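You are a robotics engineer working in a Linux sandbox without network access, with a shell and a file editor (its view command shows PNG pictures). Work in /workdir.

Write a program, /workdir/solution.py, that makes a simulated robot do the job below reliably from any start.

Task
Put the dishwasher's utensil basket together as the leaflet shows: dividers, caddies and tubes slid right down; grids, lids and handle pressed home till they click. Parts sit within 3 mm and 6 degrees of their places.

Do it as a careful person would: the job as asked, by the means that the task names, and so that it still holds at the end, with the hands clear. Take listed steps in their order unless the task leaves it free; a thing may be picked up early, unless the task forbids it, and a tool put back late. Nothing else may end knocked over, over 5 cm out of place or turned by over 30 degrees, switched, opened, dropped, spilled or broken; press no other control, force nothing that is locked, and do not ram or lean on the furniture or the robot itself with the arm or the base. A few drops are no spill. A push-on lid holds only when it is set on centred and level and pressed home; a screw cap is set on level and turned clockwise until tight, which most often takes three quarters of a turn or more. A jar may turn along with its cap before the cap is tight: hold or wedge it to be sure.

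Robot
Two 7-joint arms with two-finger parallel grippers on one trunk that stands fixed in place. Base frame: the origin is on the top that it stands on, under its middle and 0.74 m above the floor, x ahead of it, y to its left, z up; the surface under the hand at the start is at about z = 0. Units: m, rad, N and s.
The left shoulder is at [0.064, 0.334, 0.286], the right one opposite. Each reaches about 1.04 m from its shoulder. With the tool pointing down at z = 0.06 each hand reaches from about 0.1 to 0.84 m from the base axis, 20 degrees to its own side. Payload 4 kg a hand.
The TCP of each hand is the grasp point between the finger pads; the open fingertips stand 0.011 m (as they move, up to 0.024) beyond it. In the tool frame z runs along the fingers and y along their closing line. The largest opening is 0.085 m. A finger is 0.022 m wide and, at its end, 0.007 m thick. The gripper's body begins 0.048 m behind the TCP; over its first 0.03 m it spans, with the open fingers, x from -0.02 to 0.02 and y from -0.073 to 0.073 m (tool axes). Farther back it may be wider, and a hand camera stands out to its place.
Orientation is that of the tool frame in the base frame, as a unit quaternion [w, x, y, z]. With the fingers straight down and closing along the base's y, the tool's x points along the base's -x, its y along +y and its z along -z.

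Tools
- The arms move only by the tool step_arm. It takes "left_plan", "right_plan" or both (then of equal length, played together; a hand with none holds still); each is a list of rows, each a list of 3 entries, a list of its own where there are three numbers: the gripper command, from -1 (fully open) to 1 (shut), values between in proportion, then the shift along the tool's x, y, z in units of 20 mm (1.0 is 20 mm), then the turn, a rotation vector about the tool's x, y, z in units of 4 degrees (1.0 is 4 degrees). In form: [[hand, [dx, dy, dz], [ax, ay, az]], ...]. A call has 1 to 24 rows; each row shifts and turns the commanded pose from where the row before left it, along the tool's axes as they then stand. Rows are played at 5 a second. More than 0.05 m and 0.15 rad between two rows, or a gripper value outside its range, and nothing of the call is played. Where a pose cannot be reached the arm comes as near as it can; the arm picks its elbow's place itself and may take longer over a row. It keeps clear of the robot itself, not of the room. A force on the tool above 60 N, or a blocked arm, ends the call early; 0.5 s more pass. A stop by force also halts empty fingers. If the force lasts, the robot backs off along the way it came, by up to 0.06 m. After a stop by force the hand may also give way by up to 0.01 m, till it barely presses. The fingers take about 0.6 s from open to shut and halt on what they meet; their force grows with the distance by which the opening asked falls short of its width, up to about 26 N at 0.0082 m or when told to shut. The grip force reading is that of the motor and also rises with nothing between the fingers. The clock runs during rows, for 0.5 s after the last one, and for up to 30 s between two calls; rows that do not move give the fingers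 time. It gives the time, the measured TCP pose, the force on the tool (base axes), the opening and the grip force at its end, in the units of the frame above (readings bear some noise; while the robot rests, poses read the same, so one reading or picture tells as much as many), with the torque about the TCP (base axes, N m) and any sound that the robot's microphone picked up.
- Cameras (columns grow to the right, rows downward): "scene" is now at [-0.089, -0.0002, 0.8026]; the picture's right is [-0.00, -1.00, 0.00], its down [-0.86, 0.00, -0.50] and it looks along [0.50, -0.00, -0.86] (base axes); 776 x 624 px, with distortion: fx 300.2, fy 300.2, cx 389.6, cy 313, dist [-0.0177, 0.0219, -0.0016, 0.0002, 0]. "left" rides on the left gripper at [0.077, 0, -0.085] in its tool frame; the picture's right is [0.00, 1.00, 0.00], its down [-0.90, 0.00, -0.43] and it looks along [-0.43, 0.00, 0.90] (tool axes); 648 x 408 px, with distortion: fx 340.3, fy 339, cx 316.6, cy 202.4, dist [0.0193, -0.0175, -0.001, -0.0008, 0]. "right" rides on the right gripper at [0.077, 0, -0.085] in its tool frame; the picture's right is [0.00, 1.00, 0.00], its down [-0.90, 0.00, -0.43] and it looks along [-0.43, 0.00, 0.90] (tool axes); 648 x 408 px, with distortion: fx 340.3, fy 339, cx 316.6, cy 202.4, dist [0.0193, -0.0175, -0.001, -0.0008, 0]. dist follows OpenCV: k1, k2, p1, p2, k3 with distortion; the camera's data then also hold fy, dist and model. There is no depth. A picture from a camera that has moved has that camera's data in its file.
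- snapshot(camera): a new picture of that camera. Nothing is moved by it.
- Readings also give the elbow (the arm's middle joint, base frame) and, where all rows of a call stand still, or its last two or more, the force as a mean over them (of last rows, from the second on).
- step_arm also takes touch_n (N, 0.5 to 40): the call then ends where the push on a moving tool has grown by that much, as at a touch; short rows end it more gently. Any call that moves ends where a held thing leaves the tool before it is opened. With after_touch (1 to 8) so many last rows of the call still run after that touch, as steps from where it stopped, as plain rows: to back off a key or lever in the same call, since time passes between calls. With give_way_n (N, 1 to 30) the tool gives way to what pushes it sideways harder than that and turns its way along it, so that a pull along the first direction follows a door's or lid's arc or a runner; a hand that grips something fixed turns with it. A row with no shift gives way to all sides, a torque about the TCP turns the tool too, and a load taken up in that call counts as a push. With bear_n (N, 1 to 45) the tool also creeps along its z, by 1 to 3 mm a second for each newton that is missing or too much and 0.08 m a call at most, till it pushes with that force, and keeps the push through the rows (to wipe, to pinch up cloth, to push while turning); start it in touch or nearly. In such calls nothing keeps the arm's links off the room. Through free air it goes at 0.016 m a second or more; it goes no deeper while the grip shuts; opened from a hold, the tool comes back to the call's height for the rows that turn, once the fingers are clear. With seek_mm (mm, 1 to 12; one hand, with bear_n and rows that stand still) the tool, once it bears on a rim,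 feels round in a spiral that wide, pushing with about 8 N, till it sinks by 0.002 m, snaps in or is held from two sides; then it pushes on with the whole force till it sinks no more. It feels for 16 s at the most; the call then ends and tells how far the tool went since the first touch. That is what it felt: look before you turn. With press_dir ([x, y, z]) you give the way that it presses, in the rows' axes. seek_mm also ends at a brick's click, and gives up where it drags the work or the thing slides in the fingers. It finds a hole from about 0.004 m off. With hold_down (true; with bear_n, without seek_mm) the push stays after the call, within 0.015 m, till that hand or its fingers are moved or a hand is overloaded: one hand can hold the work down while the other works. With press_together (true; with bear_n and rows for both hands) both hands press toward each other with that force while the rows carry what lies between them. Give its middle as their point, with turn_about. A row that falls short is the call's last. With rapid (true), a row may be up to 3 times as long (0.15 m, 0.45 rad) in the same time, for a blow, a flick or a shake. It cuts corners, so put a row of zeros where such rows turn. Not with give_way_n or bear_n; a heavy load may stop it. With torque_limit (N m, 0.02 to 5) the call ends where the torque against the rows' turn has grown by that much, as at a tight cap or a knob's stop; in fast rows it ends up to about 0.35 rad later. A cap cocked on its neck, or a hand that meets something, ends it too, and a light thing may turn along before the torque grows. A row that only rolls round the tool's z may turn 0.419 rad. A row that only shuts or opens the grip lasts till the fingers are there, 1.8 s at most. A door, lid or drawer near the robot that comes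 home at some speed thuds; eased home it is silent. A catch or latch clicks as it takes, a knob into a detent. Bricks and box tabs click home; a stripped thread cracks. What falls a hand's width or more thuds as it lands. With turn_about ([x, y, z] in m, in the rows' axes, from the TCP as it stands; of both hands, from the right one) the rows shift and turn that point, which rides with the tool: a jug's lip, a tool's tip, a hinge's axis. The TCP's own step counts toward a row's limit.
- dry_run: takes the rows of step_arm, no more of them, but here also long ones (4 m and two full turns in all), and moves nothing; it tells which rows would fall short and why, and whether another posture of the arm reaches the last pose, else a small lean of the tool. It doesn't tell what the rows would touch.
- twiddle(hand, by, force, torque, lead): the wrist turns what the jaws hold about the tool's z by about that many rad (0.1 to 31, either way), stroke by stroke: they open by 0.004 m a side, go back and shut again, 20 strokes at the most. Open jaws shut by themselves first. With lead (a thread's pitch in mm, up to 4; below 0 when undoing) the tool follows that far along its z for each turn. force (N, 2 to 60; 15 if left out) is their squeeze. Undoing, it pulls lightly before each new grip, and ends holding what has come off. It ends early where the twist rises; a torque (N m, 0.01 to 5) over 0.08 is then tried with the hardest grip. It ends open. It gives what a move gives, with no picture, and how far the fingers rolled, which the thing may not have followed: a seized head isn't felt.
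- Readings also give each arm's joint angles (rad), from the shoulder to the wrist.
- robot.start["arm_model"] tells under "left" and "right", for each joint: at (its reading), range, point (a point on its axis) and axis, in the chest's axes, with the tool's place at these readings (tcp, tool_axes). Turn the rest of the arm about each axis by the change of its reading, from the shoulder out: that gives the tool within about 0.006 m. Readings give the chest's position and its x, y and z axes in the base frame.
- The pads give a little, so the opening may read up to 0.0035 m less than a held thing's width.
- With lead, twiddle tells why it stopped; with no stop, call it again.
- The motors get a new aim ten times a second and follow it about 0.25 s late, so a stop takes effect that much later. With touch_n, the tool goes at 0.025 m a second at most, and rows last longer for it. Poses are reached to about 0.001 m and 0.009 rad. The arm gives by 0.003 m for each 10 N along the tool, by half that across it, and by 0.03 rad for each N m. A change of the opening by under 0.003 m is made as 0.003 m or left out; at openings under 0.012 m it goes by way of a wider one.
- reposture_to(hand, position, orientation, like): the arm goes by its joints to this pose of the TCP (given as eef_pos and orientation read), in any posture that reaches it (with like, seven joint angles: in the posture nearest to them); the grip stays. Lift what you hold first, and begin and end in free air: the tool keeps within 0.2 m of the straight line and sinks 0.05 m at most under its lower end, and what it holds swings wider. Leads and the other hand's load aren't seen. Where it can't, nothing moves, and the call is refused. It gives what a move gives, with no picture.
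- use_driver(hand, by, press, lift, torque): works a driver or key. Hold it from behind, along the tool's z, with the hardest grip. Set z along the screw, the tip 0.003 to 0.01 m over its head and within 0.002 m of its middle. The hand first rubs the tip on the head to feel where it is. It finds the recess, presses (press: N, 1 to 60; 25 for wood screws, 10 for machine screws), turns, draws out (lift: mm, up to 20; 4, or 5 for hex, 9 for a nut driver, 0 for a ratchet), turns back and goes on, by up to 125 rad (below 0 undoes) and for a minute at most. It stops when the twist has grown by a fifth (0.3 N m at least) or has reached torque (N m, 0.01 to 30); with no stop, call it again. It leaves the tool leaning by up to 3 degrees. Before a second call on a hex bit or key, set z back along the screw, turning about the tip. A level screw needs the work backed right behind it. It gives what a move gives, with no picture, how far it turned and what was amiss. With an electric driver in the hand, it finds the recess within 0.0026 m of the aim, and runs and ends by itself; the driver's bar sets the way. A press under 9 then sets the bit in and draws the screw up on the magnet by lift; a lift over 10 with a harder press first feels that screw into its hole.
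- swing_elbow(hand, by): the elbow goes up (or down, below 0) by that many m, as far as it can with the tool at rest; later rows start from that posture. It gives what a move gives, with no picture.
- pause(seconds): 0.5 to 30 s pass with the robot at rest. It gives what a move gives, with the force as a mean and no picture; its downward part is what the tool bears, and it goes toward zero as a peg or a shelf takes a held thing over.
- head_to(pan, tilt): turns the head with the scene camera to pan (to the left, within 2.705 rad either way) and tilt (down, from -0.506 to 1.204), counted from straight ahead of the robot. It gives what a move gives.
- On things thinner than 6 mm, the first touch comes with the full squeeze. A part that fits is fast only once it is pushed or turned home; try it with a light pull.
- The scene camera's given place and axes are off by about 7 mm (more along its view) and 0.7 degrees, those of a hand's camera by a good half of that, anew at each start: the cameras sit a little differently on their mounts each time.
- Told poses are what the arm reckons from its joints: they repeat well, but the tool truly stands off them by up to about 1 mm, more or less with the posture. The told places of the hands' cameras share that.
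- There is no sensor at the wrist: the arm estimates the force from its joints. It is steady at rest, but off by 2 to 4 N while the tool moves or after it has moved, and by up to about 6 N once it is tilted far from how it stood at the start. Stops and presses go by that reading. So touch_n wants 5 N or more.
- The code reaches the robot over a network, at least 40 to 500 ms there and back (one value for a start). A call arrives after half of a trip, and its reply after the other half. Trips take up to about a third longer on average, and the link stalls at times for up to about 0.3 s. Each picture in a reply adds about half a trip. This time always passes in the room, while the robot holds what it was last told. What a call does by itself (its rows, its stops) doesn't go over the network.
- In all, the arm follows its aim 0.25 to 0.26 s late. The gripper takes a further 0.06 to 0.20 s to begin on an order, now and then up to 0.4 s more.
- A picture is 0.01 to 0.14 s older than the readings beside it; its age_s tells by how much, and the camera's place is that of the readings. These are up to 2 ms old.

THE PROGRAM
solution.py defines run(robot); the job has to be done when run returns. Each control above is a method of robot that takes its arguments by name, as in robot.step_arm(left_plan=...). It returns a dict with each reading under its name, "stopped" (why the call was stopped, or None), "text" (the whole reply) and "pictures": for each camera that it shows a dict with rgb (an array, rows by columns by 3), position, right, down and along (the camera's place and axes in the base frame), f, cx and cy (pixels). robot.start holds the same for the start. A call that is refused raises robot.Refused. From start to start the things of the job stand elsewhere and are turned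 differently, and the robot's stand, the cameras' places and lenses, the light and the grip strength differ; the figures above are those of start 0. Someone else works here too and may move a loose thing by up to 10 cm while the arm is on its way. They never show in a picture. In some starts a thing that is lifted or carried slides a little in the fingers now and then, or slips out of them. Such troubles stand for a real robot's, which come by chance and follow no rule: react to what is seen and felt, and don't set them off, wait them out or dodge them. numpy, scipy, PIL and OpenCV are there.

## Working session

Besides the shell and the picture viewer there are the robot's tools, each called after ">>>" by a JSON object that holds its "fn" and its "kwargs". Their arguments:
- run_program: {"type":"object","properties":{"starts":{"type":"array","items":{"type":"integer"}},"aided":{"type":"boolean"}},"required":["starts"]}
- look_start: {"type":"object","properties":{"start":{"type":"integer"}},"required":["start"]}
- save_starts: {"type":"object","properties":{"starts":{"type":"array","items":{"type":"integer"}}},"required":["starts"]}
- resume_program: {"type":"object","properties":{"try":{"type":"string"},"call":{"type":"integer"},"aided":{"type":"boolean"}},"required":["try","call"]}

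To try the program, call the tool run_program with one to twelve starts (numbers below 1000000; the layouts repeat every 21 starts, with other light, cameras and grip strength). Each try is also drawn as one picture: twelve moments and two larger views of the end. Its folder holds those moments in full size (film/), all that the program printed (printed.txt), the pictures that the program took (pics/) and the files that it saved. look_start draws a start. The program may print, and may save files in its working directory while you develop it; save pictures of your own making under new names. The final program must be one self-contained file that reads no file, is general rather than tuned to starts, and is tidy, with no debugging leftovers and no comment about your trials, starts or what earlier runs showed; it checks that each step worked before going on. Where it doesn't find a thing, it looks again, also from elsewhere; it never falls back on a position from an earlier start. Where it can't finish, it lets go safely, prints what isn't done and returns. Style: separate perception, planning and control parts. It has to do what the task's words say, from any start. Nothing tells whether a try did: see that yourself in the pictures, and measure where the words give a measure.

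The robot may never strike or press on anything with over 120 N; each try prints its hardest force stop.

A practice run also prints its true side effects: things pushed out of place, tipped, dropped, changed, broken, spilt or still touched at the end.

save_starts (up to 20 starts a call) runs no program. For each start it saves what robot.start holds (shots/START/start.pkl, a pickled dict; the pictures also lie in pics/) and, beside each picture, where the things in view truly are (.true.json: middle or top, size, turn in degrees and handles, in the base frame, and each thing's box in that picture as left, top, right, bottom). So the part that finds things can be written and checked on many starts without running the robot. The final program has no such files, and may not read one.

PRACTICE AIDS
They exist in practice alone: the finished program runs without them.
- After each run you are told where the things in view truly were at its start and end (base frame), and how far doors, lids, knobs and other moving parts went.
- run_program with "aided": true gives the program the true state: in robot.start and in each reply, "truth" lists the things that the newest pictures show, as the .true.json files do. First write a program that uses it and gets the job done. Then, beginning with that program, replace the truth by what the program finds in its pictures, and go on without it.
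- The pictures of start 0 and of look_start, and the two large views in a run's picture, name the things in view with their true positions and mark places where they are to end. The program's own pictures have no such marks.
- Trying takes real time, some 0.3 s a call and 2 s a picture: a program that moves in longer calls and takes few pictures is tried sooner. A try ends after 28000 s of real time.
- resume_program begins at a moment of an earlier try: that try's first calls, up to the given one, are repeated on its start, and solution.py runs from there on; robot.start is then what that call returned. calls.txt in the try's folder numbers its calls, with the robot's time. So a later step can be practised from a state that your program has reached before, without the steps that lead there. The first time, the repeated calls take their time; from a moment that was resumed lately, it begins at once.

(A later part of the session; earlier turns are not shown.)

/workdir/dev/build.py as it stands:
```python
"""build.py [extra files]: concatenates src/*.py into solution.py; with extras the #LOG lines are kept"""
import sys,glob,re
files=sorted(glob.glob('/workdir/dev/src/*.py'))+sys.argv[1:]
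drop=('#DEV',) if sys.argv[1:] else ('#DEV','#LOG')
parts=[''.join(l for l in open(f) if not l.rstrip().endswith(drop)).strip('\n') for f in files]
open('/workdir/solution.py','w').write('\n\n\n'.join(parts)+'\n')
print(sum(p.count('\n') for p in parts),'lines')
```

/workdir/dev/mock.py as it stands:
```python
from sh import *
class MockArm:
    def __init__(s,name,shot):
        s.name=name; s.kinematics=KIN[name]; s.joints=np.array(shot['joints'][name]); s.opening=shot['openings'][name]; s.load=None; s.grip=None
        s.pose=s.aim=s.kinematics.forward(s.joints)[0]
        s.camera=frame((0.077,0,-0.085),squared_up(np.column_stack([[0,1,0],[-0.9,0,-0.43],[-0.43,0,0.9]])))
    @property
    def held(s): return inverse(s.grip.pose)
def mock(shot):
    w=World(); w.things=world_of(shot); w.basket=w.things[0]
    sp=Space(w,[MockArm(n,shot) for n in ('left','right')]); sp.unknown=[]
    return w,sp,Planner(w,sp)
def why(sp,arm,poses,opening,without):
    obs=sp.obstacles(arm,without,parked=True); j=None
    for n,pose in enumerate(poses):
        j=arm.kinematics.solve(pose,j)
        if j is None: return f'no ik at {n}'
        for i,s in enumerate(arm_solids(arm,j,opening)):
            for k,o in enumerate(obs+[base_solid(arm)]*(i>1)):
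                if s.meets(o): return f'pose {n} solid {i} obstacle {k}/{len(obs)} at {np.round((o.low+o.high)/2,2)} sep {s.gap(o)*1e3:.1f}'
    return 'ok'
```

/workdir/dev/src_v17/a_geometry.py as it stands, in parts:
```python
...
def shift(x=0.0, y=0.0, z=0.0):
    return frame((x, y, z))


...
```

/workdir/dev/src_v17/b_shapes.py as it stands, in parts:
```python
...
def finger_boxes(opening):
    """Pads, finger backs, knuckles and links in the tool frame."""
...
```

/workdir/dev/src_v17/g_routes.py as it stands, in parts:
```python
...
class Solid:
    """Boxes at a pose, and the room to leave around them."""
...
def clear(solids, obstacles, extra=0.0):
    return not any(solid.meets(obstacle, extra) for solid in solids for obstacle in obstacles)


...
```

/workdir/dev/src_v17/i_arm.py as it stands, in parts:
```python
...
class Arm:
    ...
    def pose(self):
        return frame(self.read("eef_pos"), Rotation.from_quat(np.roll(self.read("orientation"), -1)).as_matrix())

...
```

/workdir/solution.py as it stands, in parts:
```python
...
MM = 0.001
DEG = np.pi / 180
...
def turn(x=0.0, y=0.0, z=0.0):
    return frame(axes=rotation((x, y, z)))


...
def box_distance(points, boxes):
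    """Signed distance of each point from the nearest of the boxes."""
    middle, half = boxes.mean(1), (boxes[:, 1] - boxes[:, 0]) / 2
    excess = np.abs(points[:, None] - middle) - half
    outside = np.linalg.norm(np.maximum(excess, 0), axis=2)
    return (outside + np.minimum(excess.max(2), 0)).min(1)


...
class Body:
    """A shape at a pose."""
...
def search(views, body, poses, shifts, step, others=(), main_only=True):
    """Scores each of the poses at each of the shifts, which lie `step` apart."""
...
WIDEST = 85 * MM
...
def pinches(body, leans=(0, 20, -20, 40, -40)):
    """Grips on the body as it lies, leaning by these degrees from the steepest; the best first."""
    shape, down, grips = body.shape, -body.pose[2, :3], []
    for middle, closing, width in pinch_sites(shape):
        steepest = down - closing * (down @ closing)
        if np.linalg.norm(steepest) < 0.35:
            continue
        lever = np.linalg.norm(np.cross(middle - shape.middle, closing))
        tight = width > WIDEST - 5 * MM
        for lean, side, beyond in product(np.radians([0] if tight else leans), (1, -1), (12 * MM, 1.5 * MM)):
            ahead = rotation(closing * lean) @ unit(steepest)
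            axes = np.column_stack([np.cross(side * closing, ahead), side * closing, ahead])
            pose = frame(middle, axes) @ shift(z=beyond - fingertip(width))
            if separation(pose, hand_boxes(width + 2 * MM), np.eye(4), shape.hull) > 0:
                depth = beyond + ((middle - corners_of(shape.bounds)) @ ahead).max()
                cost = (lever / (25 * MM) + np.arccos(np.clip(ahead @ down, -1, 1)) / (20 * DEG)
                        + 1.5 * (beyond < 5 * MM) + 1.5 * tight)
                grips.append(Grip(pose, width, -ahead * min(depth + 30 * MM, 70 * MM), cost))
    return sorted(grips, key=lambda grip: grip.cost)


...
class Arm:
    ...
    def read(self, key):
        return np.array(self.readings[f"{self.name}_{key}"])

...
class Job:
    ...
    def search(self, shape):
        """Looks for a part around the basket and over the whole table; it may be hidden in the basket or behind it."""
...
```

>>> {"fn": "run_program", "kwargs": {"starts": [20,41,62,83], "aided": true}}

```text
start 20: the program ran to its end; ended at 1767 s after 760 calls; force stops 0; side effects: none; picture: runs/055_start20/film.png
truly, at the start (base frame, m): utensil basket middle [0.438, 0.116, 0.05], turned -102.0 degrees; basket divider middle [0.409, 0.523, 0.052], turned -90.0 degrees; side caddy middle [0.26, 0.501, 0.039], turned 0.0 degrees; chopstick tube middle [0.456, -0.14, 0.044], turned -180.0 degrees; basket divider middle [0.409, 0.448, 0.052], turned -90.0 degrees; side caddy middle [0.239, 0.42, 0.039], turned 171.0 degrees; chopstick tube middle [0.456, -0.22, 0.044], turned -180.0 degrees; caddy lid middle [0.36, -0.18, 0.017], turned -90.0 degrees; fork grid middle [0.204, -0.085, 0.017], turned 31.0 degrees; spoon grid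 middle [0.18, -0.186, 0.017], turned 103.0 degrees; caddy lid middle [0.36, -0.258, 0.017], turned -90.0 degrees; fork grid middle [0.245, -0.258, 0.017], turned -90.0 degrees; spoon grid middle [0.37, -0.102, 0.017], turned -90.0 degrees; basket handle middle [0.41, 0.371, 0.082], turned -90.0 degrees; utensil basket leaflet middle [0.64, 0.135, 0.133], turned -90.0 degrees; grid tray middle [0.34, -0.18, 0.006], turned -90.0 degrees
truly, at the end (base frame, m): utensil basket middle [0.441, 0.116, 0.05], turned -103.0 degrees; basket divider middle [0.456, 0.167, 0.052], turned 77.0 degrees; side caddy middle [0.416, -0.012, 0.035], turned -103.0 degrees; chopstick tube middle [0.373, 0.078, 0.04], turned 167.0 degrees; basket divider middle [0.433, 0.065, 0.052], turned -103.0 degrees; side caddy middle [0.473, 0.243, 0.035], turned 77.0 degrees; chopstick tube middle [0.396, 0.179, 0.04], turned 167.0 degrees; caddy lid middle [0.415, -0.015, 0.075], turned 77.0 degrees; fork grid middle [0.427, 0.04, 0.105], turned -103.0 degrees; spoon grid middle [0.45, 0.141, 0.105], turned 77.0 degrees; caddy lid middle [0.474, 0.246, 0.075], turned -103.0 degrees; fork grid middle [0.462, 0.192, 0.105], turned -103.0 degrees; spoon grid middle [0.439, 0.09, 0.105], turned -103.0 degrees; basket handle middle [0.444, 0.116, 0.082], turned -103.0 degrees; checked napkin middle [0.13, -0.519, 0.017], its own corners [[0.077, -0.516, 0.025], [0.139, -0.607, 0.003], [0.106, -0.561, 0.032], [0.07, -0.408, 0.003]], 19% lying open; divider tray middle [0.349, 0.447, 0.012], turned -90.0 degrees
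The basket is put together.

start 41: the program ran to its end; ended at 1351 s after 725 calls; force stops 0; side effects: none; picture: runs/055_start41/film.png
truly, at the start (base frame, m): utensil basket middle [0.438, 0.116, 0.05], turned -102.0 degrees; basket divider middle [0.409, 0.523, 0.052], turned -90.0 degrees; side caddy middle [0.26, 0.501, 0.039], turned 0.0 degrees; chopstick tube middle [0.456, -0.14, 0.044], turned -180.0 degrees; basket divider middle [0.409, 0.448, 0.052], turned -90.0 degrees; side caddy middle [0.239, 0.42, 0.039], turned 171.0 degrees; chopstick tube middle [0.456, -0.22, 0.044], turned -180.0 degrees; caddy lid middle [0.36, -0.18, 0.017], turned -90.0 degrees; fork grid middle [0.204, -0.085, 0.017], turned 31.0 degrees; spoon grid middle [0.18, -0.186, 0.017], turned 103.0 degrees; caddy lid middle [0.36, -0.258, 0.017], turned -90.0 degrees; fork grid middle [0.245, -0.258, 0.017], turned -90.0 degrees; spoon grid middle [0.37, -0.102, 0.017], turned -90.0 degrees; basket handle middle [0.41, 0.371, 0.082], turned -90.0 degrees; utensil basket leaflet middle [0.64, 0.135, 0.133], turned -90.0 degrees; grid tray middle [0.34, -0.18, 0.006], turned -90.0 degrees
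truly, at the end (base frame, m): utensil basket middle [0.438, 0.115, 0.05], turned -102.0 degrees; basket divider middle [0.453, 0.165, 0.052], turned -102.0 degrees; side caddy middle [0.414, -0.013, 0.035], turned -102.0 degrees; chopstick tube middle [0.371, 0.077, 0.04], turned 167.0 degrees; basket divider middle [0.431, 0.064, 0.052], turned -102.0 degrees; side caddy middle [0.469, 0.242, 0.035], turned 78.0 degrees; chopstick tube middle [0.393, 0.179, 0.04], turned 166.0 degrees; caddy lid middle [0.47, 0.246, 0.075], turned -102.0 degrees; fork grid middle [0.425, 0.038, 0.105], turned -102.0 degrees; spoon grid middle [0.447, 0.14, 0.105], turned 78.0 degrees; caddy lid middle [0.413, -0.017, 0.075], turned -102.0 degrees; fork grid middle [0.458, 0.191, 0.105], turned 78.0 degrees; spoon grid middle [0.436, 0.089, 0.105], turned 78.0 degrees; basket handle middle [0.441, 0.115, 0.082], turned -102.0 degrees; checked napkin middle [0.13, -0.519, 0.017], its own corners [[0.077, -0.516, 0.025], [0.139, -0.607, 0.003], [0.106, -0.561, 0.032], [0.07, -0.408, 0.003]], 19% lying open; divider tray middle [0.349, 0.447, 0.012], turned -90.0 degrees
The basket is put together.

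start 62: the program ran to its end; ended at 1342 s after 731 calls; force stops 0; side effects: none; picture: runs/055_start62/film.png
truly, at the start (base frame, m): utensil basket middle [0.438, 0.116, 0.05], turned -102.0 degrees; basket divider middle [0.409, 0.523, 0.052], turned -90.0 degrees; side caddy middle [0.26, 0.501, 0.039], turned 0.0 degrees; chopstick tube middle [0.456, -0.14, 0.044], turned -180.0 degrees; basket divider middle [0.409, 0.448, 0.052], turned -90.0 degrees; side caddy middle [0.239, 0.42, 0.039], turned 171.0 degrees; chopstick tube middle [0.456, -0.22, 0.044], turned -180.0 degrees; caddy lid middle [0.36, -0.18, 0.017], turned -90.0 degrees; fork grid middle [0.204, -0.085, 0.017], turned 31.0 degrees; spoon grid middle [0.18, -0.186, 0.017], turned 103.0 degrees; caddy lid middle [0.36, -0.258, 0.017], turned -90.0 degrees; fork grid middle [0.245, -0.258, 0.017], turned -90.0 degrees; spoon grid middle [0.37, -0.102, 0.017], turned -90.0 degrees; basket handle middle [0.41, 0.371, 0.082], turned -90.0 degrees; utensil basket leaflet middle [0.64, 0.135, 0.133], turned -90.0 degrees; grid tray middle [0.34, -0.18, 0.006], turned -90.0 degrees
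truly, at the end (base frame, m): utensil basket middle [0.438, 0.116, 0.05], turned -101.0 degrees; basket divider middle [0.451, 0.166, 0.052], turned -101.0 degrees; side caddy middle [0.416, -0.013, 0.035], turned -101.0 degrees; chopstick tube middle [0.371, 0.077, 0.04], turned 169.0 degrees; basket divider middle [0.432, 0.064, 0.052], turned 79.0 degrees; side caddy middle [0.467, 0.243, 0.035], turned 79.0 degrees; chopstick tube middle [0.391, 0.179, 0.04], turned 169.0 degrees; caddy lid middle [0.415, -0.016, 0.075], turned 79.0 degrees; fork grid middle [0.426, 0.039, 0.105], turned -101.0 degrees; spoon grid middle [0.446, 0.141, 0.105], turned 79.0 degrees; caddy lid middle [0.468, 0.247, 0.075], turned -101.0 degrees; fork grid middle [0.456, 0.192, 0.105], turned -101.0 degrees; spoon grid middle [0.436, 0.09, 0.105], turned -101.0 degrees; basket handle middle [0.441, 0.115, 0.082], turned -101.0 degrees; checked napkin middle [0.13, -0.519, 0.017], its own corners [[0.077, -0.516, 0.025], [0.139, -0.607, 0.003], [0.106, -0.561, 0.032], [0.07, -0.408, 0.003]], 19% lying open; divider tray middle [0.349, 0.448, 0.012], turned -89.0 degrees
The basket is put together.

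start 83: the program ran to its end; ended at 1583 s after 805 calls; force stops 0; side effects: none; picture: runs/055_start83/film.png
truly, at the start (base frame, m): utensil basket middle [0.438, 0.116, 0.05], turned -102.0 degrees; basket divider middle [0.409, 0.523, 0.052], turned -90.0 degrees; side caddy middle [0.26, 0.501, 0.039], turned 0.0 degrees; chopstick tube middle [0.456, -0.14, 0.044], turned -180.0 degrees; basket divider middle [0.409, 0.448, 0.052], turned -90.0 degrees; side caddy middle [0.239, 0.42, 0.039], turned 171.0 degrees; chopstick tube middle [0.456, -0.22, 0.044], turned -180.0 degrees; caddy lid middle [0.36, -0.18, 0.017], turned -90.0 degrees; fork grid middle [0.204, -0.085, 0.017], turned 31.0 degrees; spoon grid middle [0.18, -0.186, 0.017], turned 103.0 degrees; caddy lid middle [0.36, -0.258, 0.017], turned -90.0 degrees; fork grid middle [0.245, -0.258, 0.017], turned -90.0 degrees; spoon grid middle [0.37, -0.102, 0.017], turned -90.0 degrees; basket handle middle [0.41, 0.371, 0.082], turned -90.0 degrees; utensil basket leaflet middle [0.64, 0.135, 0.133], turned -90.0 degrees; grid tray middle [0.34, -0.18, 0.006], turned -90.0 degrees
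truly, at the end (base frame, m): utensil basket middle [0.436, 0.115, 0.05], turned -102.0 degrees; basket divider middle [0.451, 0.165, 0.052], turned -102.0 degrees; side caddy middle [0.411, -0.013, 0.035], turned -103.0 degrees; chopstick tube middle [0.368, 0.077, 0.04], turned 167.0 degrees; basket divider middle [0.428, 0.063, 0.052], turned 78.0 degrees; side caddy middle [0.467, 0.242, 0.035], turned 78.0 degrees; chopstick tube middle [0.39, 0.178, 0.04], turned 168.0 degrees; caddy lid middle [0.41, -0.017, 0.075], turned 77.0 degrees; fork grid middle [0.423, 0.038, 0.105], turned 78.0 degrees; spoon grid middle [0.445, 0.139, 0.105], turned 78.0 degrees; caddy lid middle [0.467, 0.245, 0.075], turned -102.0 degrees; fork grid middle [0.456, 0.19, 0.105], turned -102.0 degrees; spoon grid middle [0.434, 0.089, 0.105], turned -102.0 degrees; basket handle middle [0.439, 0.114, 0.082], turned -102.0 degrees; checked napkin middle [0.13, -0.519, 0.017], its own corners [[0.077, -0.516, 0.025], [0.139, -0.607, 0.003], [0.106, -0.561, 0.032], [0.07, -0.408, 0.003]], 19% lying open; divider tray middle [0.349, 0.446, 0.012], turned -90.0 degrees
The basket is put together.
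```

```bash
cd /workdir; cp dev/clean_v17.py solution.py; cd dev; for s in 20 41 62 83; do echo "=== $s"; grep -E "== spoon|== fork|TROUBLE|missed|drag|STOPOVER|HANDOVER|LAY|gripped 0.0[3-8]" /workdir/runs/055_start$s/log.txt | cut -c1-200; done
```

```text
=== 20
 352.9 c132 p35 == spoon grid right from [ 0.369 -0.103  0.018] seat lean 0 cost 0.0
 438.9 c176 p44 == spoon grid left from [ 0.179 -0.186  0.017] PINCH47 lean 1 cost 3.5
 472.6 c187 p45 gripped 0.0352 [-0.4 -0.7  2.   0.   0.1  0.1]
 472.6 c187 p45 missed 0.0352 [-0.4 -0.7  2.   0.   0.1  0.1]
 476.2 c189 p45 TROUBLE the fingers didn't close on the spoon grid
 502.6 c204 p49 == spoon grid left from [ 0.179 -0.187  0.017] PINCH47 lean 1 cost 3.5
 526.5 c213 p50 gripped 0.0468 [-0.1  0.7  0.1 -0.1 -0.2  0.2]
 528.0 c214 p50   -> STOPOVER [0.24 0.06 0.  ] 0 0.0
 529.8 c215 p50 TROUBLE the spoon grid slipped out of the fingers
 570.7 c229 p54 == spoon grid left from [ 0.178 -0.187  0.018] PINCH47 lean 1 cost 3.5
 591.9 c237 p55 gripped 0.0352 [ 0.4 -1.1  3.1 -0.2  0.  -0.2]
 591.9 c237 p55 missed 0.0352 [ 0.4 -1.1  3.1 -0.2  0.  -0.2]
 596.2 c239 p55 TROUBLE the fingers didn't close on the spoon grid
 637.8 c253 p59 drag right [ 0.178 -0.189  0.017] [-0.03   0.052  0.   ] 1.8
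 719.3 c280 p64 drag right [ 0.162 -0.171  0.017] [-0.008  0.029  0.   ] 1.6
 796.2 c306 p69 == spoon grid right from [ 0.156 -0.162  0.017] PINCH33 lean 20 cost 2.8
 837.5 c321 p71 gripped 0.034 [ 0.4  0.5 -1.1  0.2  0.1 -0.1]
 839.1 c322 p71   -> STOPOVER [0.24 0.06 0.  ] 0 0.0
 861.7 c331 p72 == spoon grid left from [0.24  0.06  0.014] seat lean 0 cost 0.0
 955.4 c375 p81 == fork grid left from [ 0.204 -0.085  0.018] seat lean 2 cost 0.0
1046.3 c417 p90 == fork grid left from [ 0.244 -0.259  0.018] seat lean 1 cost 1.5
1164.2 c473 p102 gripped 0.056 [-0.2 -0.1  0.7  0.1  0.2  0.1]
1255.7 c514 p111   -> STOPOVER [0.24 0.06 0.  ] 90 0.0
1300.6 c532 p113 gripped 0.056 [ 0.2  0.1  0.1 -0.2 -0.1  0.1]
=== 41
 311.8 c134 p35 == spoon grid right from [ 0.369 -0.102  0.018] seat lean 0 cost 0.0
 388.0 c183 p46 == spoon grid left from [ 0.178 -0.186  0.017] PINCH47 lean 1 cost 3.5
 419.1 c195 p47 gripped 0.0352 [-0.  -0.3  2.  -0.1  0.1 -0. ]
 419.1 c195 p47 missed 0.0352 [-0.  -0.3  2.  -0.1  0.1 -0. ]
 422.4 c197 p47 TROUBLE the fingers didn't close on the spoon grid
 444.0 c212 p51 == spoon grid left from [ 0.179 -0.185  0.019] PINCH47 lean 1 cost 3.5
 465.4 c221 p52 gripped 0.0467 [-0.6  0.5 -0.3 -0.1  0.1 -0.2]
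 466.7 c222 p52   -> STOPOVER [0.24 0.06 0.  ] 0 0.0
 487.2 c231 p53 == spoon grid left from [0.24  0.061 0.014] seat lean 0 cost 0.0
 561.8 c278 p64 == fork grid left from [ 0.204 -0.085  0.018] seat lean 1 cost 0.0
 637.7 c320 p73 == fork grid left from [ 0.245 -0.258  0.019] seat lean 1 cost 1.5
 664.8 c330 p75 TROUBLE the fork grid isn't where it was
 695.3 c343 p79 == fork grid right from [ 0.258 -0.201  0.019] seat lean 12 cost 1.1
 816.6 c401 p90 gripped 0.0559 [-0.2  0.2  0.5 -0.1 -0.2 -0.2]
 901.7 c448 p101   -> STOPOVER [0.24 0.06 0.  ] 90 0.0
 941.3 c466 p103 gripped 0.0559 [ 0.3 -0.3  0.   0.1  0.3  0.3]
=== 62
 303.9 c143 p39 == spoon grid right from [ 0.371 -0.1    0.018] seat lean 0 cost 0.0
 371.5 c187 p48 == spoon grid left from [ 0.18  -0.185  0.018] PINCH47 lean 1 cost 3.5
 401.8 c199 p49 gripped 0.034 [-0.2 -0.9  2.9  0.1 -0.1  0. ]
 401.8 c199 p49 missed 0.034 [-0.2 -0.9  2.9  0.1 -0.1  0. ]
 404.7 c201 p49 TROUBLE the fingers didn't close on the spoon grid
 425.1 c216 p53 == spoon grid left from [ 0.18  -0.184  0.018] PINCH47 lean 1 cost 3.5
 445.0 c225 p54 gripped 0.034 [-0.2 -0.7  3.3  0.2 -0.1  0.2]
 445.0 c225 p54 missed 0.034 [-0.2 -0.7  3.3  0.2 -0.1  0.2]
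 448.6 c227 p54 TROUBLE the fingers didn't close on the spoon grid
 479.2 c241 p58 drag right [ 0.178 -0.183  0.018] [-0.025  0.043  0.   ] 1.7
 553.2 c268 p63 == spoon grid right from [ 0.163 -0.164  0.018] PINCH33 lean 20 cost 2.7
 581.5 c278 p64 gripped 0.034 [-0.4  0.7  0.1 -0.2 -0.1 -0.1]
 582.6 c279 p64   -> STOPOVER [0.24 0.06 0.  ] 0 0.0
 601.9 c288 p65 == spoon grid left from [0.24  0.059 0.014] seat lean 0 cost 0.0
 679.1 c335 p75 == fork grid left from [ 0.204 -0.083  0.019] seat lean 1 cost 0.0
 752.2 c377 p84 == fork grid left from [ 0.246 -0.256  0.019] seat lean 1 cost 1.5
 842.6 c428 p94 gripped 0.0559 [-0.   0.1 -0.1  0.1 -0.  -0. ]
 918.9 c470 p103   -> STOPOVER [0.24 0.06 0.  ] 90 0.0
 957.2 c488 p105 gripped 0.0559 [-0.3 -0.3 -0.3  0.  -0.3 -0.1]
=== 83
 349.3 c144 p39 == spoon grid right from [ 0.37  -0.103  0.018] seat lean 0 cost 0.0
 429.5 c192 p50 == spoon grid left from [ 0.18  -0.187  0.017] PINCH47 lean 1 cost 3.5
 474.7 c210 p52 gripped 0.0349 [ 0.4 -0.7  2.3 -0.  -0.3 -0. ]
 474.7 c210 p52 missed 0.0349 [ 0.4 -0.7  2.3 -0.  -0.3 -0. ]
 477.9 c212 p52 TROUBLE the fingers didn't close on the spoon grid
 500.5 c226 p56 == spoon grid left from [ 0.18  -0.187  0.019] PINCH47 lean 1 cost 3.5
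 523.7 c235 p57 gripped 0.0349 [ 0.4 -0.3  3.  -0.   0.2 -0. ]
 523.7 c235 p57 missed 0.0349 [ 0.4 -0.3  3.  -0.   0.2 -0. ]
 527.7 c237 p57 TROUBLE the fingers didn't close on the spoon grid
 560.9 c251 p61 drag left [ 0.18  -0.187  0.019] [-0.106  0.028  0.   ] 2.5
 629.4 c281 p66 drag right [ 0.15  -0.186  0.016] [0.   0.04 0.  ] 2.0
 692.1 c307 p71 == spoon grid right from [ 0.149 -0.184  0.017] PINCH33 lean 20 cost 3.4
 715.6 c316 p72 gripped 0.034 [-0.2  0.7 -0.7  0.   0.2  0.2]
 716.9 c317 p72   -> STOPOVER [0.24 0.06 0.  ] 0 0.0
 738.5 c326 p73 == spoon grid left from [0.24  0.061 0.015] seat lean 0 cost 0.0
 822.9 c370 p82 == fork grid left from [ 0.205 -0.086  0.019] seat lean 1 cost 0.0
 888.1 c411 p91 == fork grid left from [ 0.245 -0.259  0.019] seat lean 1 cost 1.5
 990.3 c462 p101 gripped 0.056 [ 0.   0.2  0.4 -0.1  0.1  0.2]
1080.6 c509 p112   -> STOPOVER [0.24 0.06 0.  ] 90 0.0
1122.3 c527 p114 gripped 0.056 [-0.   0.3 -0.4  0.2 -0.   0.1]
```

```bash
cd /workdir
grep -B6 -A1 "missed" runs/055_start62/log.txt | cut -c1-220 | head -20; echo; for f in runs/0{36,39,45,52,55}_start*/log.txt; do grep -B12 "missed" $f | grep -E "== |missed" | sed "s|^|$(basename $(dirname $f)) |" | cut -c1-150; done | grep -v 055_; echo ---; echo all pinches; cat runs/0{24,26,27,28,29,3?,4?,5?}_start*/log.txt 2>/dev/null | python3 -c "
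import sys,re,collections
C=collections.defaultdict(collections.Counter);cur=None
for l in sys.stdin:
    m=re.search(r'== (.*?) (left|right) from .*?\] (\S+) lean',l)
    if m:
        if cur: C[cur]['other']+=1
        cur=(m[1],m[3]); got=False; continue
    if cur and 'missed' in l: C[cur]['missed']+=1;cur=None
    elif cur and 'slipped' in l: C[cur]['slipped']+=1;cur=None
    elif cur and 'TROUBLE' in l: C[cur]['trouble']+=1;cur=None
for k in sorted(C): print(k,dict(C[k]))
"; grep -n "pinches(\|pinch_sites(" solution.py; grep -nE "^(SPOON_GRID|FORK_GRID|LID|GRID|def grid|def cover|def tray|TRAY|.*_TRAY)" -A7 solution.py | head -90
```

```text
 371.5 c187 p48 == spoon grid left from [ 0.18  -0.185  0.018] PINCH47 lean 1 cost 3.5
 371.5 c187 p48   route right 2
 380.7 c190 p48   route left 3
 396.0 c196 p49 see spoon grid 0.6 [ 0.3  0.5  0.4 -0.2 -0.6 -0.2] truth[0.3, 1.3, 1.0, 0.2] tilt 5
 401.8 c199 p49    stopped step_arm stopped in row 3 (left hand): the held thing left the tool; the commanded pose is now the measured one [-0.2  1.9  1.5]
 401.8 c199 p49 gripped 0.034 [-0.2 -0.9  2.9  0.1 -0.1  0. ]
 401.8 c199 p49 missed 0.034 [-0.2 -0.9  2.9  0.1 -0.1  0. ]
 404.7 c201 p49 TROUBLE the fingers didn't close on the spoon grid
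--
 425.1 c216 p53 world basket(439,117,59|-101) leaflet(619,139,133|-0) caddy(239,421,39|171) caddy(260,503,39|1) tube(457,-139,43|179) tube(457,-218,44|-179) spoon grid(180,-184,18|-77) fork grid(205,-84,18|31) fork grid(
 425.1 c216 p53 == spoon grid left from [ 0.18  -0.184  0.018] PINCH47 lean 1 cost 3.5
 428.3 c217 p53   route left 2
 439.8 c222 p54 see spoon grid 0.85 [-0.4  0.  -1.1 -0.6 -0.1 -0.1] truth[1.1, 1.1, 0.1, 0.5] tilt 5
 445.0 c225 p54    short left step_arm [-0.2 -0.7  3.3  0.2 -0.1  0.2] [ 1.3   0.81 -0.04  1.57  0.04  0.74  1.56] 
 445.0 c225 p54 gripped 0.034 [-0.2 -0.7  3.3  0.2 -0.1  0.2]
 445.0 c225 p54 missed 0.034 [-0.2 -0.7  3.3  0.2 -0.1  0.2]
 446.9 c226 p54    short left step_arm [-0.3 -0.3  3.4  0.2 -0.1  0.2] [ 1.3   0.81 -0.04  1.57  0.04  0.74  1.56] 

036_start100  449.3 c192 p46 == spoon grid left from [ 0.172 -0.177  0.017] PINCH47 lean 1 cost 3.5
036_start100  487.7 c205 p47 missed 0.0353 [ 0.1 -0.6  2.6 -0.  -0.1 -0.1]
---
all pinches
('caddy', 'PINCH10') {'other': 21, 'slipped': 6, 'trouble': 1}
('caddy', 'PINCH3') {'other': 2, 'trouble': 1, 'slipped': 1}
('caddy', 'PINCH50') {'other': 4, 'slipped': 1}
('caddy', 'PINCH56') {'other': 9, 'slipped': 1, 'trouble': 2}
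('caddy', 'PINCH57') {'slipped': 3, 'other': 5, 'trouble': 1}
('caddy', 'PINCH70') {'other': 7, 'slipped': 1, 'trouble': 2}
('caddy', 'seat') {'slipped': 32, 'other': 123, 'trouble': 5}
('caddy lid', 'PINCH33') {'trouble': 1}
('caddy lid', 'PINCH50') {'other': 6, 'trouble': 2, 'slipped': 3, 'missed': 1}
('caddy lid', 'seat') {'slipped': 27, 'other': 118, 'trouble': 9}
('divider', 'PINCH3') {'other': 2, 'trouble': 2}
('divider', 'PINCH83') {'slipped': 13, 'other': 28, 'trouble': 4, 'missed': 15}
('divider', 'seat') {'slipped': 35, 'other': 160, 'trouble': 6, 'missed': 1}
('fork grid', 'PINCH3') {'other': 1, 'missed': 5}
('fork grid', 'PINCH33') {'other': 1}
('fork grid', 'PINCH40') {'missed': 1}
('fork grid', 'PINCH47') {'other': 2}
('fork grid', 'seat') {'missed': 1, 'other': 125, 'trouble': 6, 'slipped': 29}
('handle', 'PINCH14') {'other': 3, 'slipped': 1}
('handle', 'PINCH3') {'other': 1, 'trouble': 1}
('handle', 'PINCH76') {'trouble': 1, 'other': 2}
('handle', 'PINCH83') {'other': 9, 'missed': 1, 'trouble': 3, 'slipped': 1}
('handle', 'seat') {'other': 44, 'slipped': 20, 'trouble': 4}
('spoon grid', 'PINCH3') {'other': 1}
('spoon grid', 'PINCH33') {'other': 6}
('spoon grid', 'PINCH47') {'missed': 9, 'slipped': 2, 'other': 3}
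('spoon grid', 'seat') {'other': 130, 'trouble': 8, 'slipped': 20, 'missed': 1}
('tube', 'PINCH20') {'missed': 1, 'trouble': 2}
('tube', 'PINCH23') {'trouble': 14, 'other': 2}
('tube', 'PINCH31') {'slipped': 6, 'other': 20, 'trouble': 13}
('tube', 'PINCH80') {'trouble': 6, 'other': 4, 'slipped': 1}
('tube', 'seat') {'other': 110, 'slipped': 27, 'trouble': 12}
1562:def pinch_sites(shape):
1572:def pinches(body, leans=(0, 20, -20, 40, -40)):
1575:    for middle, closing, width in pinch_sites(shape):
1893:            grips = [grip for grip in pinches(part) if not self.failures_at(part.pose @ grip.pose, 20 * MM)]
2054:        grips = [grip for grip in pinches(basket, leans=[0])
2067:        grips = [grip for grip in pinches(basket, leans=(POURING_LEAN, -POURING_LEAN))
321:def cover_shape(name, colour, half_x, half_y, pattern):
322-    """A grid or lid: a plate with a fin on top and two skirts below."""
323-    skirts = [block(half_x - 3.7, ((half_y - 6.5) * side, (half_y - 3.5) * side), (0, 8)) for side in (-1, 1)]
324-    plate = block(half_x, half_y, (8, 11)), pattern
325-    return Shape(name, colour, [*skirts, block(16.5, 3, (11, 25.8))], [plate], spacing=3 * MM)
326-
327-
328:def tray_shape():
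329-    rims = [block((117 * side, 120 * side), 150, (3, 12)) for side in (-1, 1)]
330-    rims += [block(110, (157 * side, 160 * side), (3, 12)) for side in (-1, 1)]
331-    return Shape("tray", "brown", [block(117, 157, (0, 4)), *rims], spacing=10 * MM)
332-
333-
334:TRAY = tray_shape()
335-LEAFLET = Shape("leaflet", "grey", [block((0, 1), 210, (0, 297))], spacing=10 * MM)
336-LEAFLET_LEAN = turn(y=30 * DEG)
337-BASKET = basket_shape()
338-DIVIDER = divider_shape()
339-HANDLE = handle_shape()
340-CADDY = caddy_shape()
341-TUBE = tube_shape()
342:SPOON_GRID = cover_shape("spoon grid", "yellow", 23.5, 45, dict(x=holes(2, 17.9, 14.8), y=holes(4, 20, 17.3)))
343:FORK_GRID = cover_shape("fork grid", "blue", 23.5, 45, dict(x=holes(4, 9, 5.65), y=holes(1, 0, 75.8)))
344:LID = cover_shape("caddy lid", "dark", 25, 28, dict(x=holes(6, 6.5, 3.15), y=holes(6, 7.5, 4.45)))
345-
346-
347-def fingertip(opening):
348-    """How far the fingertips stand beyond the TCP."""
349-    return np.sqrt(57.5 ** 2 - (opening / 2 / MM - 5.7) ** 2) * MM - 33 * MM
350-
351-
```

```bash
cd /workdir/dev; cp -r src src_v17b; grep -ln "def pinches" src/*.py; python3 - <<'EOF'
import glob
f=[p for p in glob.glob('/workdir/dev/src/*.py') if 'def pinches(' in open(p).read()][0]
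s=open(f).read()
old="""                cost = (lever / (25 * MM) + np.arccos(np.clip(ahead @ down, -1, 1)) / (20 * DEG)
                        + 1.5 * (beyond < 5 * MM) + 1.5 * tight)
"""
new="""                on_edge = box_distance(under_pad[None] - 3 * MM * ahead, shape.hull)[0] > 0
                cost = (lever / (25 * MM) + np.arccos(np.clip(ahead @ down, -1, 1)) / (20 * DEG)
                        + (beyond < 5 * MM) * (1.5 + 3 * on_edge) + 1.5 * tight)
"""
assert s.count(old)==1; s=s.replace(old,new)
old="        tight = width > WIDEST - 5 * MM\n"
assert s.count(old)==1; s=s.replace(old,"        tight, under_pad = width > WIDEST - 5 * MM, middle + closing * (width / 2 - 0.5 * MM)\n")
open(f,'w').write(s)
EOF
python3 build.py; cp ../solution.py /tmp/new18.py; cp clean_v17.py /tmp/old17.py; cp clean_v17.py ../solution.py; sed -n 2048,2085p /tmp/new18.py; cd /tmp; python3 - <<'EOF'
import numpy as np, old17 as O, new18 as N, inspect
print(inspect.getsource(N.Body)[:500])
for M in (O,N):
    print('=====',M.__name__)
    for name,poses in (('SPOON_GRID',[0,180]),('LID',[0,180]),('DIVIDER',['y']),('HANDLE',['y']),('CADDY',[0,90,180]),('TUBE',[0,90])):
        for p in poses:
            R=M.turn(y=np.pi/2) if p=='y' else M.turn(x=np.radians(p))
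            g=M.pinches(M.Body(getattr(M,name),R))
            best={}
            for k in g: best.setdefault(round(k.width*1e3),round(float(k.cost),1))
            print(name,p,len(g),best)
    b=M.Body(M.BASKET,np.eye(4))
    for leans in ([0],(M.POURING_LEAN,-M.POURING_LEAN)):
        g=M.pinches(b,leans=leans); print('basket',len(g),round(sum(k.cost for k in g),1), round(sum(k.cost for k in g if k.width<0.006),1))
EOF
```

```text
src/f_world.py
2994 lines

    def basket_slide(self, in_the_way):
        """A pick with which to slide the basket to where it has room, and that pose; None if it may stay."""
        basket, assembly = self.world.basket, self.world.assembly
        if next(self.basket_spots(basket.pose, in_the_way), basket.pose) is basket.pose:
            return None
        goal = next(self.basket_spots(basket.pose, in_the_way + self.space.thing_solids(assembly)), None)
        grips = [grip for grip in pinches(basket, leans=[0])
                 if abs(grip.pose[1, 1]) > 0.9 and not self.failures_at(basket.pose @ grip.pose, 25 * MM, np.pi)]
        return next(((pick, goal) for pick in self.picks(basket, grips)
                     if goal is not None and self.can_shift(pick, goal, assembly)), None)

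    def basket_return(self, arm, place):
        """Where to stand the held basket: at that place, unless something lies there now."""
        pick, spots = Pick(arm, arm.load, arm.grip, 0.0), self.basket_spots(place, self.space.thing_solids())
        return next((pose for pose in islice(spots, 200) if self.can_shift(pick, pose, [])), place)

    def pouring(self):
        """A pick of the basket, a spot on the table and the tool's poses that tip it out there; or None."""
        basket = self.world.basket
        grips = [grip for grip in pinches(basket, leans=(POURING_LEAN, -POURING_LEAN))
                 if abs(grip.pose[1, 1]) > 0.9 and not self.failures_at(basket.pose @ grip.pose, 35 * MM, np.pi)]
        picks, spots = list(islice(self.picks(basket, grips), 24)), self.space.open_spots([basket])
        for height, pick in product((25 * MM, 60 * MM, 100 * MM), picks):
            obstacles, ways = self.space.obstacles(pick.arm, [basket], parked=True), []
            around = [*obstacles, base_solid(pick.arm)]
            for spot, yaw in product(spots, range(0, 360, 20)):
                poses = pouring_poses(frame(spot + UP * height) @ turn(z=yaw * DEG), np.sign(pick.grip.pose[0, 2]))
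                tools = [pose @ pick.grip.pose for pose in poses]
                if (clear((Solid(pose, basket.shape.bounds) for pose in poses[::-1]), around, 10 * MM)
                        and not self.failures_at(tools[0], 60 * MM, 30 * DEG)):
                    ways.append((self.space.effort(pick.arm, tools, obstacles, pick.grip.width), spot, tools))
            effort, spot, tools = min(ways, key=lambda way: way[0], default=(np.inf, None, None))
            if effort < np.inf:
                return pick, spot, tools
        return None


class Body:
    """A shape at a pose."""

    def __init__(self, shape, pose):
        self.shape, self.pose = shape, pose

    @property
    def middle(self):
        return apply(self.pose, self.shape.middle)

===== old17
SPOON_GRID 0 98 {47: 0.5, 33: 1.7, 6: 1.9}
SPOON_GRID 180 100 {47: 0.5, 3: 2.0, 40: 3.1, 83: 3.5}
LID 0 118 {50: 0.1, 56: 0.5, 33: 1.7, 6: 1.9}
LID 180 120 {50: 0.1, 56: 0.5, 3: 2.1, 49: 2.1, 43: 2.5}
DIVIDER y 20 {83: 1.5}
HANDLE y 190 {14: 0.4, 83: 1.8, 76: 2.3, 10: 5.2}
CADDY 0 374 {10: 0.4, 3: 0.4, 57: 0.4, 56: 0.5, 50: 1.1}
CADDY 90 318 {57: 0.4, 70: 0.8, 50: 1.1}
CADDY 180 372 {57: 0.4, 56: 0.5, 50: 1.1}
TUBE 0 130 {31: 0.4, 23: 0.4, 20: 0.7}
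TUBE 90 162 {80: 0.2, 31: 0.4, 23: 4.7}
basket 144 417.2 272.2
basket 64 342.8 124.0
===== new18
SPOON_GRID 0 98 {47: 0.5, 33: 1.7, 6: 1.9}
SPOON_GRID 180 100 {47: 0.5, 3: 2.0, 40: 3.1, 83: 3.5}
LID 0 118 {50: 0.1, 56: 0.5, 33: 1.7, 6: 1.9}
LID 180 120 {50: 0.1, 56: 0.5, 3: 2.1, 49: 2.1, 43: 2.5}
DIVIDER y 20 {83: 1.5}
HANDLE y 190 {14: 0.4, 83: 1.8, 76: 2.3, 10: 8.2}
CADDY 0 374 {10: 0.4, 3: 0.4, 57: 0.4, 56: 0.5, 50: 1.1}
CADDY 90 318 {57: 0.4, 70: 0.8, 50: 1.1}
CADDY 180 372 {57: 0.4, 56: 0.5, 50: 1.1}
TUBE 0 130 {31: 0.4, 23: 0.4, 20: 0.7}
TUBE 90 162 {80: 0.2, 31: 0.4, 23: 4.7}
basket 144 417.2 272.2
basket 64 402.8 124.0
```

```bash
cd /tmp; python3 - <<'EOF'
import numpy as np, old17 as O, new18 as N
for M in (O,N):
    print('=====',M.__name__)
    for name,p in (('SPOON_GRID',0),('SPOON_GRID',180),('LID',0),('LID',180),('HANDLE','y'),('DIVIDER','y')):
        R=M.turn(y=np.pi/2) if p=='y' else M.turn(x=np.radians(p)); S=getattr(M,name)
        R=M.shift(z=-M.Solid(R,S.hull).low[2])@R
        g=[k for k in M.pinches(M.Body(S,R)) if M.clear([M.Solid(R@k.pose,M.finger_boxes(k.width))],[M.TABLE])]
        best={}
        for k in g: best.setdefault(round(k.width*1e3),round(float(k.cost),1))
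        print(name,p,len(g),best)
    b=M.Body(M.BASKET,np.eye(4))
    g=[k for k in M.pinches(b,leans=(M.POURING_LEAN,-M.POURING_LEAN)) if abs(k.pose[1,1])>0.9]
    print([(round(k.width*1e3),round(k.pose[0,3]*1e3),round(float(k.cost),1)) for k in g][::2])
EOF
grep -h "tip out" /workdir/runs/0[345]*/log.txt | cut -c1-150 | tail -12
```

```text
===== old17
SPOON_GRID 0 58 {33: 1.7, 6: 1.9, 47: 2.0}
SPOON_GRID 180 84 {47: 0.5, 3: 2.0, 40: 3.1, 83: 3.5}
LID 0 68 {50: 1.6, 33: 1.7, 6: 1.9, 56: 2.0}
LID 180 100 {50: 0.1, 56: 0.5, 3: 2.1, 49: 2.1, 43: 2.5}
HANDLE y 28 {14: 1.9, 83: 3.3, 76: 3.8}
DIVIDER y 0 {}
[(7, 6, 4.1), (7, -13, 4.1), (7, 13, 4.1), (7, -6, 4.1), (7, -39, 5.0), (7, -58, 5.0), (7, 58, 5.0), (7, -46, 5.2), (7, -65, 5.2), (7, 65, 5.2), (7, 14, 5.6), (7, -21, 5.6), (7, 21, 5.6), (7, -14, 5.6), (7, -31, 6.5), (7, -66, 6.5), (7, 66, 6.5), (7, -38, 6.7), (7, -73, 6.7), (7, 73, 6.7)]
===== new18
SPOON_GRID 0 58 {33: 1.7, 6: 1.9, 47: 5.0}
SPOON_GRID 180 84 {47: 0.5, 3: 2.0, 40: 3.1, 83: 3.5}
LID 0 68 {33: 1.7, 6: 1.9, 50: 4.6, 56: 5.0}
LID 180 100 {50: 0.1, 56: 0.5, 3: 2.1, 49: 2.1, 43: 2.5}
HANDLE y 28 {76: 4.3, 14: 4.9, 83: 6.3}
DIVIDER y 0 {}
[(7, 6, 4.1), (7, -13, 4.1), (7, 13, 4.1), (7, -6, 4.1), (7, -39, 5.0), (7, -58, 5.0), (7, 58, 5.0), (7, -46, 5.2), (7, -65, 5.2), (7, 65, 5.2), (7, 14, 8.6), (7, -21, 8.6), (7, 21, 8.6), (7, -14, 8.6), (7, -31, 9.5), (7, -66, 9.5), (7, 66, 9.5), (7, -38, 9.7), (7, -73, 9.7), (7, 73, 9.7)]
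1578.1 c507 p111 tip out ('right', array([0.24, 0.18, 0.  ]), array([  6., -42.,  98.]))
 408.0 c182 p46 tip out ('left', array([0.15, 0.12, 0.  ]), array([-58., -42.,  98.]))
 617.2 c302 p69 tip out None
 617.2 c302 p69 tip out None
 942.1 c338 p78 tip out None
1024.5 c364 p86 tip out None
 342.9 c93 p29 tip out ('right', array([0.3 , 0.06, 0.  ]), array([-13., -42.,  98.]))
1085.1 c293 p75 tip out ('right', array([0.3 , 0.06, 0.  ]), array([-58., -42.,  98.]))
1788.7 c477 p121 tip out ('right', array([0.3 , 0.06, 0.  ]), array([-58., -42.,  98.]))
 263.4 c81 p22 tip out ('right', array([0.27, 0.06, 0.  ]), array([  6., -42.,  98.]))
 488.6 c158 p40 tip out ('right', array([0.27, 0.06, 0.  ]), array([  6., -42.,  98.]))
 717.0 c235 p58 tip out ('right', array([0.27, 0.03, 0.  ]), array([ 66., -42., 105.]))
```

```bash
cd /workdir/dev; cat y1.py; ls; grep -n "def effort" -A32 /tmp/new18.py | head -70; grep -n "def stopover" -A22 /tmp/new18.py
```

```text
from mock import *
from v2 import full_world
np.set_printoptions(precision=2,suppress=True)
def setup(run,st,k):
    sh=loadrun(run,st); s=sh[k]
    w,sp,pl=mock(s); w2=full_world(s); w.__dict__.update(w2.__dict__)
    return sh,w,sp,pl
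def blockers(sp,arm,j,extra=0):
    obs=sp.obstacles(arm); out=[]
    for i,s in enumerate(arm_solids(arm,j)):
        for k,o in enumerate(obs+[base_solid(arm),arm_solids(arm,j)[0]]*(i>1)):
            if s.meets(o,extra): out.append(f'solid {i} obstacle {k}/{len(obs)} at {np.round((o.low+o.high)/2,2)} sep {s.gap(o)*1e3:.1f}')
    return out
if __name__=='__main__':
  for st,k in ((17,275),(18,95),(19,125)):
    sh,w,sp,pl=setup(21,st,k)
    t=time.time(); pick,spot,poses=pl.pouring(); arm=pick.arm; print(st,'basket',w.basket.middle,heading(w.basket.pose)/DEG,arm.name,spot,time.time()-t)
    o=sp.other(arm); o.joints=o.kinematics.solve(park_pose(o))
    goal=sp.raised(arm,w.basket.pose@pick.grip.backed()); j=arm.kinematics.solve(goal)
    print(' goal',goal[:3,3],goal[:3,2],j,j is not None and blockers(sp,arm,j), 'from',arm.joints)
    print(' route',sp.route(arm,goal))
    arm.load,arm.grip,arm.opening=w.basket,pick.grip,0.003
    arm.joints=arm.kinematics.solve(sp.raised(arm,w.basket.pose@pick.grip.pose)); print(' lifted',arm.joints)
    goal=sp.raised(arm,poses[0]@pick.grip.pose); j=arm.kinematics.solve(goal)
    print(' goal',goal[:3,3],goal[:3,2],j,j is not None and blockers(sp,arm,j)); print(' route',sp.route(arm,goal))
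a1.py
a2.py
build.py
cal0.pkl
cal0.py
cal1.pkl
cal1.py
cal2.pkl
cal2.py
cases.pkl
cases_158.pkl
cc1.py
cc2.pkl
cc2.py
cc3.pkl
cc3.py
cc4.py
cc5.py
cc6.py
cc7.py
cc8.pkl
cc8.py
cfg.txt
check.py
clean_v17.py
clean_v4.py
col1.pkl
col1.py
col2.py
col3.py
col4.py
crop.py
data.py
dims.py
dv.py
e1.py
e2.py
ed.py
ev.sh
exp
f1.py
f2.py
f3.py
fl1.py
fl2.py
fl3.py
lg.sh
lib0.py
lint.py
meas.py
mock.py
mont.py
odd.py
ov0.py
q1.py
q2.py
q2.sh
resume.txt
sh.py
sheet.py
sm.py
sm.sh
src
src_v1
src_v10
src_v11
src_v12
src_v13
src_v14
src_v14_pre
src_v15
src_v16
src_v17
src_v17b
src_v2
src_v3
src_v3b
src_v4
src_v5
src_v6
src_v7
src_v8
src_v9
stat1.py
t1.py
t2.py
t3.py
t4.py
t5.py
t6.py
t7.py
t8.py
t9.py
u1.py
u2.py
u3.py
u4.py
u5.py
u6.py
u7.py
v1.py
v2.py
v3.py
v4.py
w1.py
w10.py
w11.py
w12.py
w13.py
w2.py
w3.py
w4.py
w5.py
w6.py
w7.py
w8.py
w9.py
x1.py
x2.py
x3.py
x4.py
x5.py
x6.py
x7.py
x8.py
y1.py
y10.py
y11.py
y2.py
y3.py
y4.py
y5.py
y6.py
y7.py
y8.py
y9.py
z0.py
z1.py
z1.sh
z2.py
z_v13.txt
z_v13b.txt
z_v16.txt
1704:    def effort(self, arm, poses, obstacles, opening=None):
1705-        """How awkward it is for the arm to go through these poses; infinite if it can't."""
1706-        joints, worst = None, 0.0
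1707-        for pose in poses:
1708-            joints = arm.kinematics.solve(pose, joints)
1709-            if joints is None or not self.stands_clear(arm, joints, obstacles, opening):
1710-                return np.inf
1711-            tightness = 10 * max(0.0, 0.15 - arm.kinematics.room(joints)) + 4 * max(0.0, 0.9 - abs(joints[3]))
1712-            worst = max(worst, tightness + 3 * abs(joints[2]))
1713-        return worst
1714-
1715-    @staticmethod
1716-    def raised(arm, pose, near=None):
1717-        """The pose moved up till the hand and its load are at carrying height, or as far as it reaches."""
1718-        for rise in np.arange(CARRY_HEIGHT - min(solid.low[2] for solid in hand_solids(arm, pose)), 1 * MM, -10 * MM):
1719-            if arm.kinematics.solve(shift(z=rise) @ pose, near) is not None:
1720-                return shift(z=rise) @ pose
1721-        return pose
1722-
1723-    def goes_straight(self, arm, goal):
1724-        obstacles = self.obstacles(arm, berth=2 * MM)
1725-        postures = [arm.kinematics.solve(blend(arm.aim, goal, share), arm.joints) for share in (0.25, 0.5, 0.75, 1)]
1726-        return all(joints is not None and self.stands_clear(arm, joints, obstacles) for joints in postures)
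1727-
1728-    def route(self, arm, goal):
1729-        """Postures to swing through, the last of them at the goal; None if no way is found."""
1730-        start, end = arm.joints, arm.kinematics.solve(goal)
1731-        obstacles, base, solids = list(map(copy, self.obstacles(arm))), base_solid(arm), arm_solids(arm, start)
1732-        for solid, obstacle in (*product(solids, obstacles), *product(solids[2:], [base])):
1733-            if solid.meets(obstacle):
1734-                obstacle.margin = solid.gap(obstacle)
1735-
1736-        def is_free(joints):
--
1930:    def effort_to_leave(self, arm, grip, goal, obstacles):
1931-        """How awkward it is to leave a held thing at this pose."""
1932-        if self.failures_at(goal @ grip.pose, 20 * MM):
1933-            return np.inf
1934-        return self.space.effort(arm, approach(goal, grip), obstacles, grip.opening)
1935-
1936-    def stopover(self, arm, part, grip, seats):
1937-        """Where to stand the part so that it can be taken straight to a seat from there, or None."""
1938-        if not self.stands_up(part, grip):
1939-            return None
1940-        obstacles, start = self.space.obstacles(arm, [part], parked=True), part.pose
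1941-        for spot in self.space.open_spots([part]):
1942-            ways = []
1943-            for yaw in range(0, 360, 45):
1944-                part.pose = goal = frame(spot) @ turn(z=yaw * DEG)
1945-                effort = self.effort_to_leave(arm, grip, goal, obstacles)
1946-                if effort < np.inf and clear([Solid(goal, part.shape.bounds)], self.space.thing_solids([part]), 8 * MM):
1947-                    pick = self.direct_pick(part, seats)
1948-                    ways += [Placing(goal, effort + pick.cost)] if pick else []
1949-            part.pose = start
1950-            if ways:
1951-                return cheapest(ways)
1952-        return None
1953-
1954-    @staticmethod
1955-    def takings(part, grip):
1956-        """The seating grips that a second hand can take while the first one has this grip."""
1957-        first = [Solid(grip.backed(share), hand_boxes(opening))
1958-                 for share, opening in ((0, grip.width), (0, grip.opening), (0.5, grip.opening))]
1959-        for taking in seating_grips(part.shape)[:10]:
1960-            *near, far = (Solid(taking.backed(share), hand_boxes(taking.opening)) for share in (0, 0.5, 1, 2))
1961-            if clear(near, first, 8 * MM) and clear([far], first[:1], 26 * MM):
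1962-                yield taking
1936:    def stopover(self, arm, part, grip, seats):
1937-        """Where to stand the part so that it can be taken straight to a seat from there, or None."""
1938-        if not self.stands_up(part, grip):
1939-            return None
1940-        obstacles, start = self.space.obstacles(arm, [part], parked=True), part.pose
1941-        for spot in self.space.open_spots([part]):
1942-            ways = []
1943-            for yaw in range(0, 360, 45):
1944-                part.pose = goal = frame(spot) @ turn(z=yaw * DEG)
1945-                effort = self.effort_to_leave(arm, grip, goal, obstacles)
1946-                if effort < np.inf and clear([Solid(goal, part.shape.bounds)], self.space.thing_solids([part]), 8 * MM):
1947-                    pick = self.direct_pick(part, seats)
1948-                    ways += [Placing(goal, effort + pick.cost)] if pick else []
1949-            part.pose = start
1950-            if ways:
1951-                return cheapest(ways)
1952-        return None
1953-
1954-    @staticmethod
1955-    def takings(part, grip):
1956-        """The seating grips that a second hand can take while the first one has this grip."""
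1957-        first = [Solid(grip.backed(share), hand_boxes(opening))
1958-                 for share, opening in ((0, grip.width), (0, grip.opening), (0.5, grip.opening))]
```

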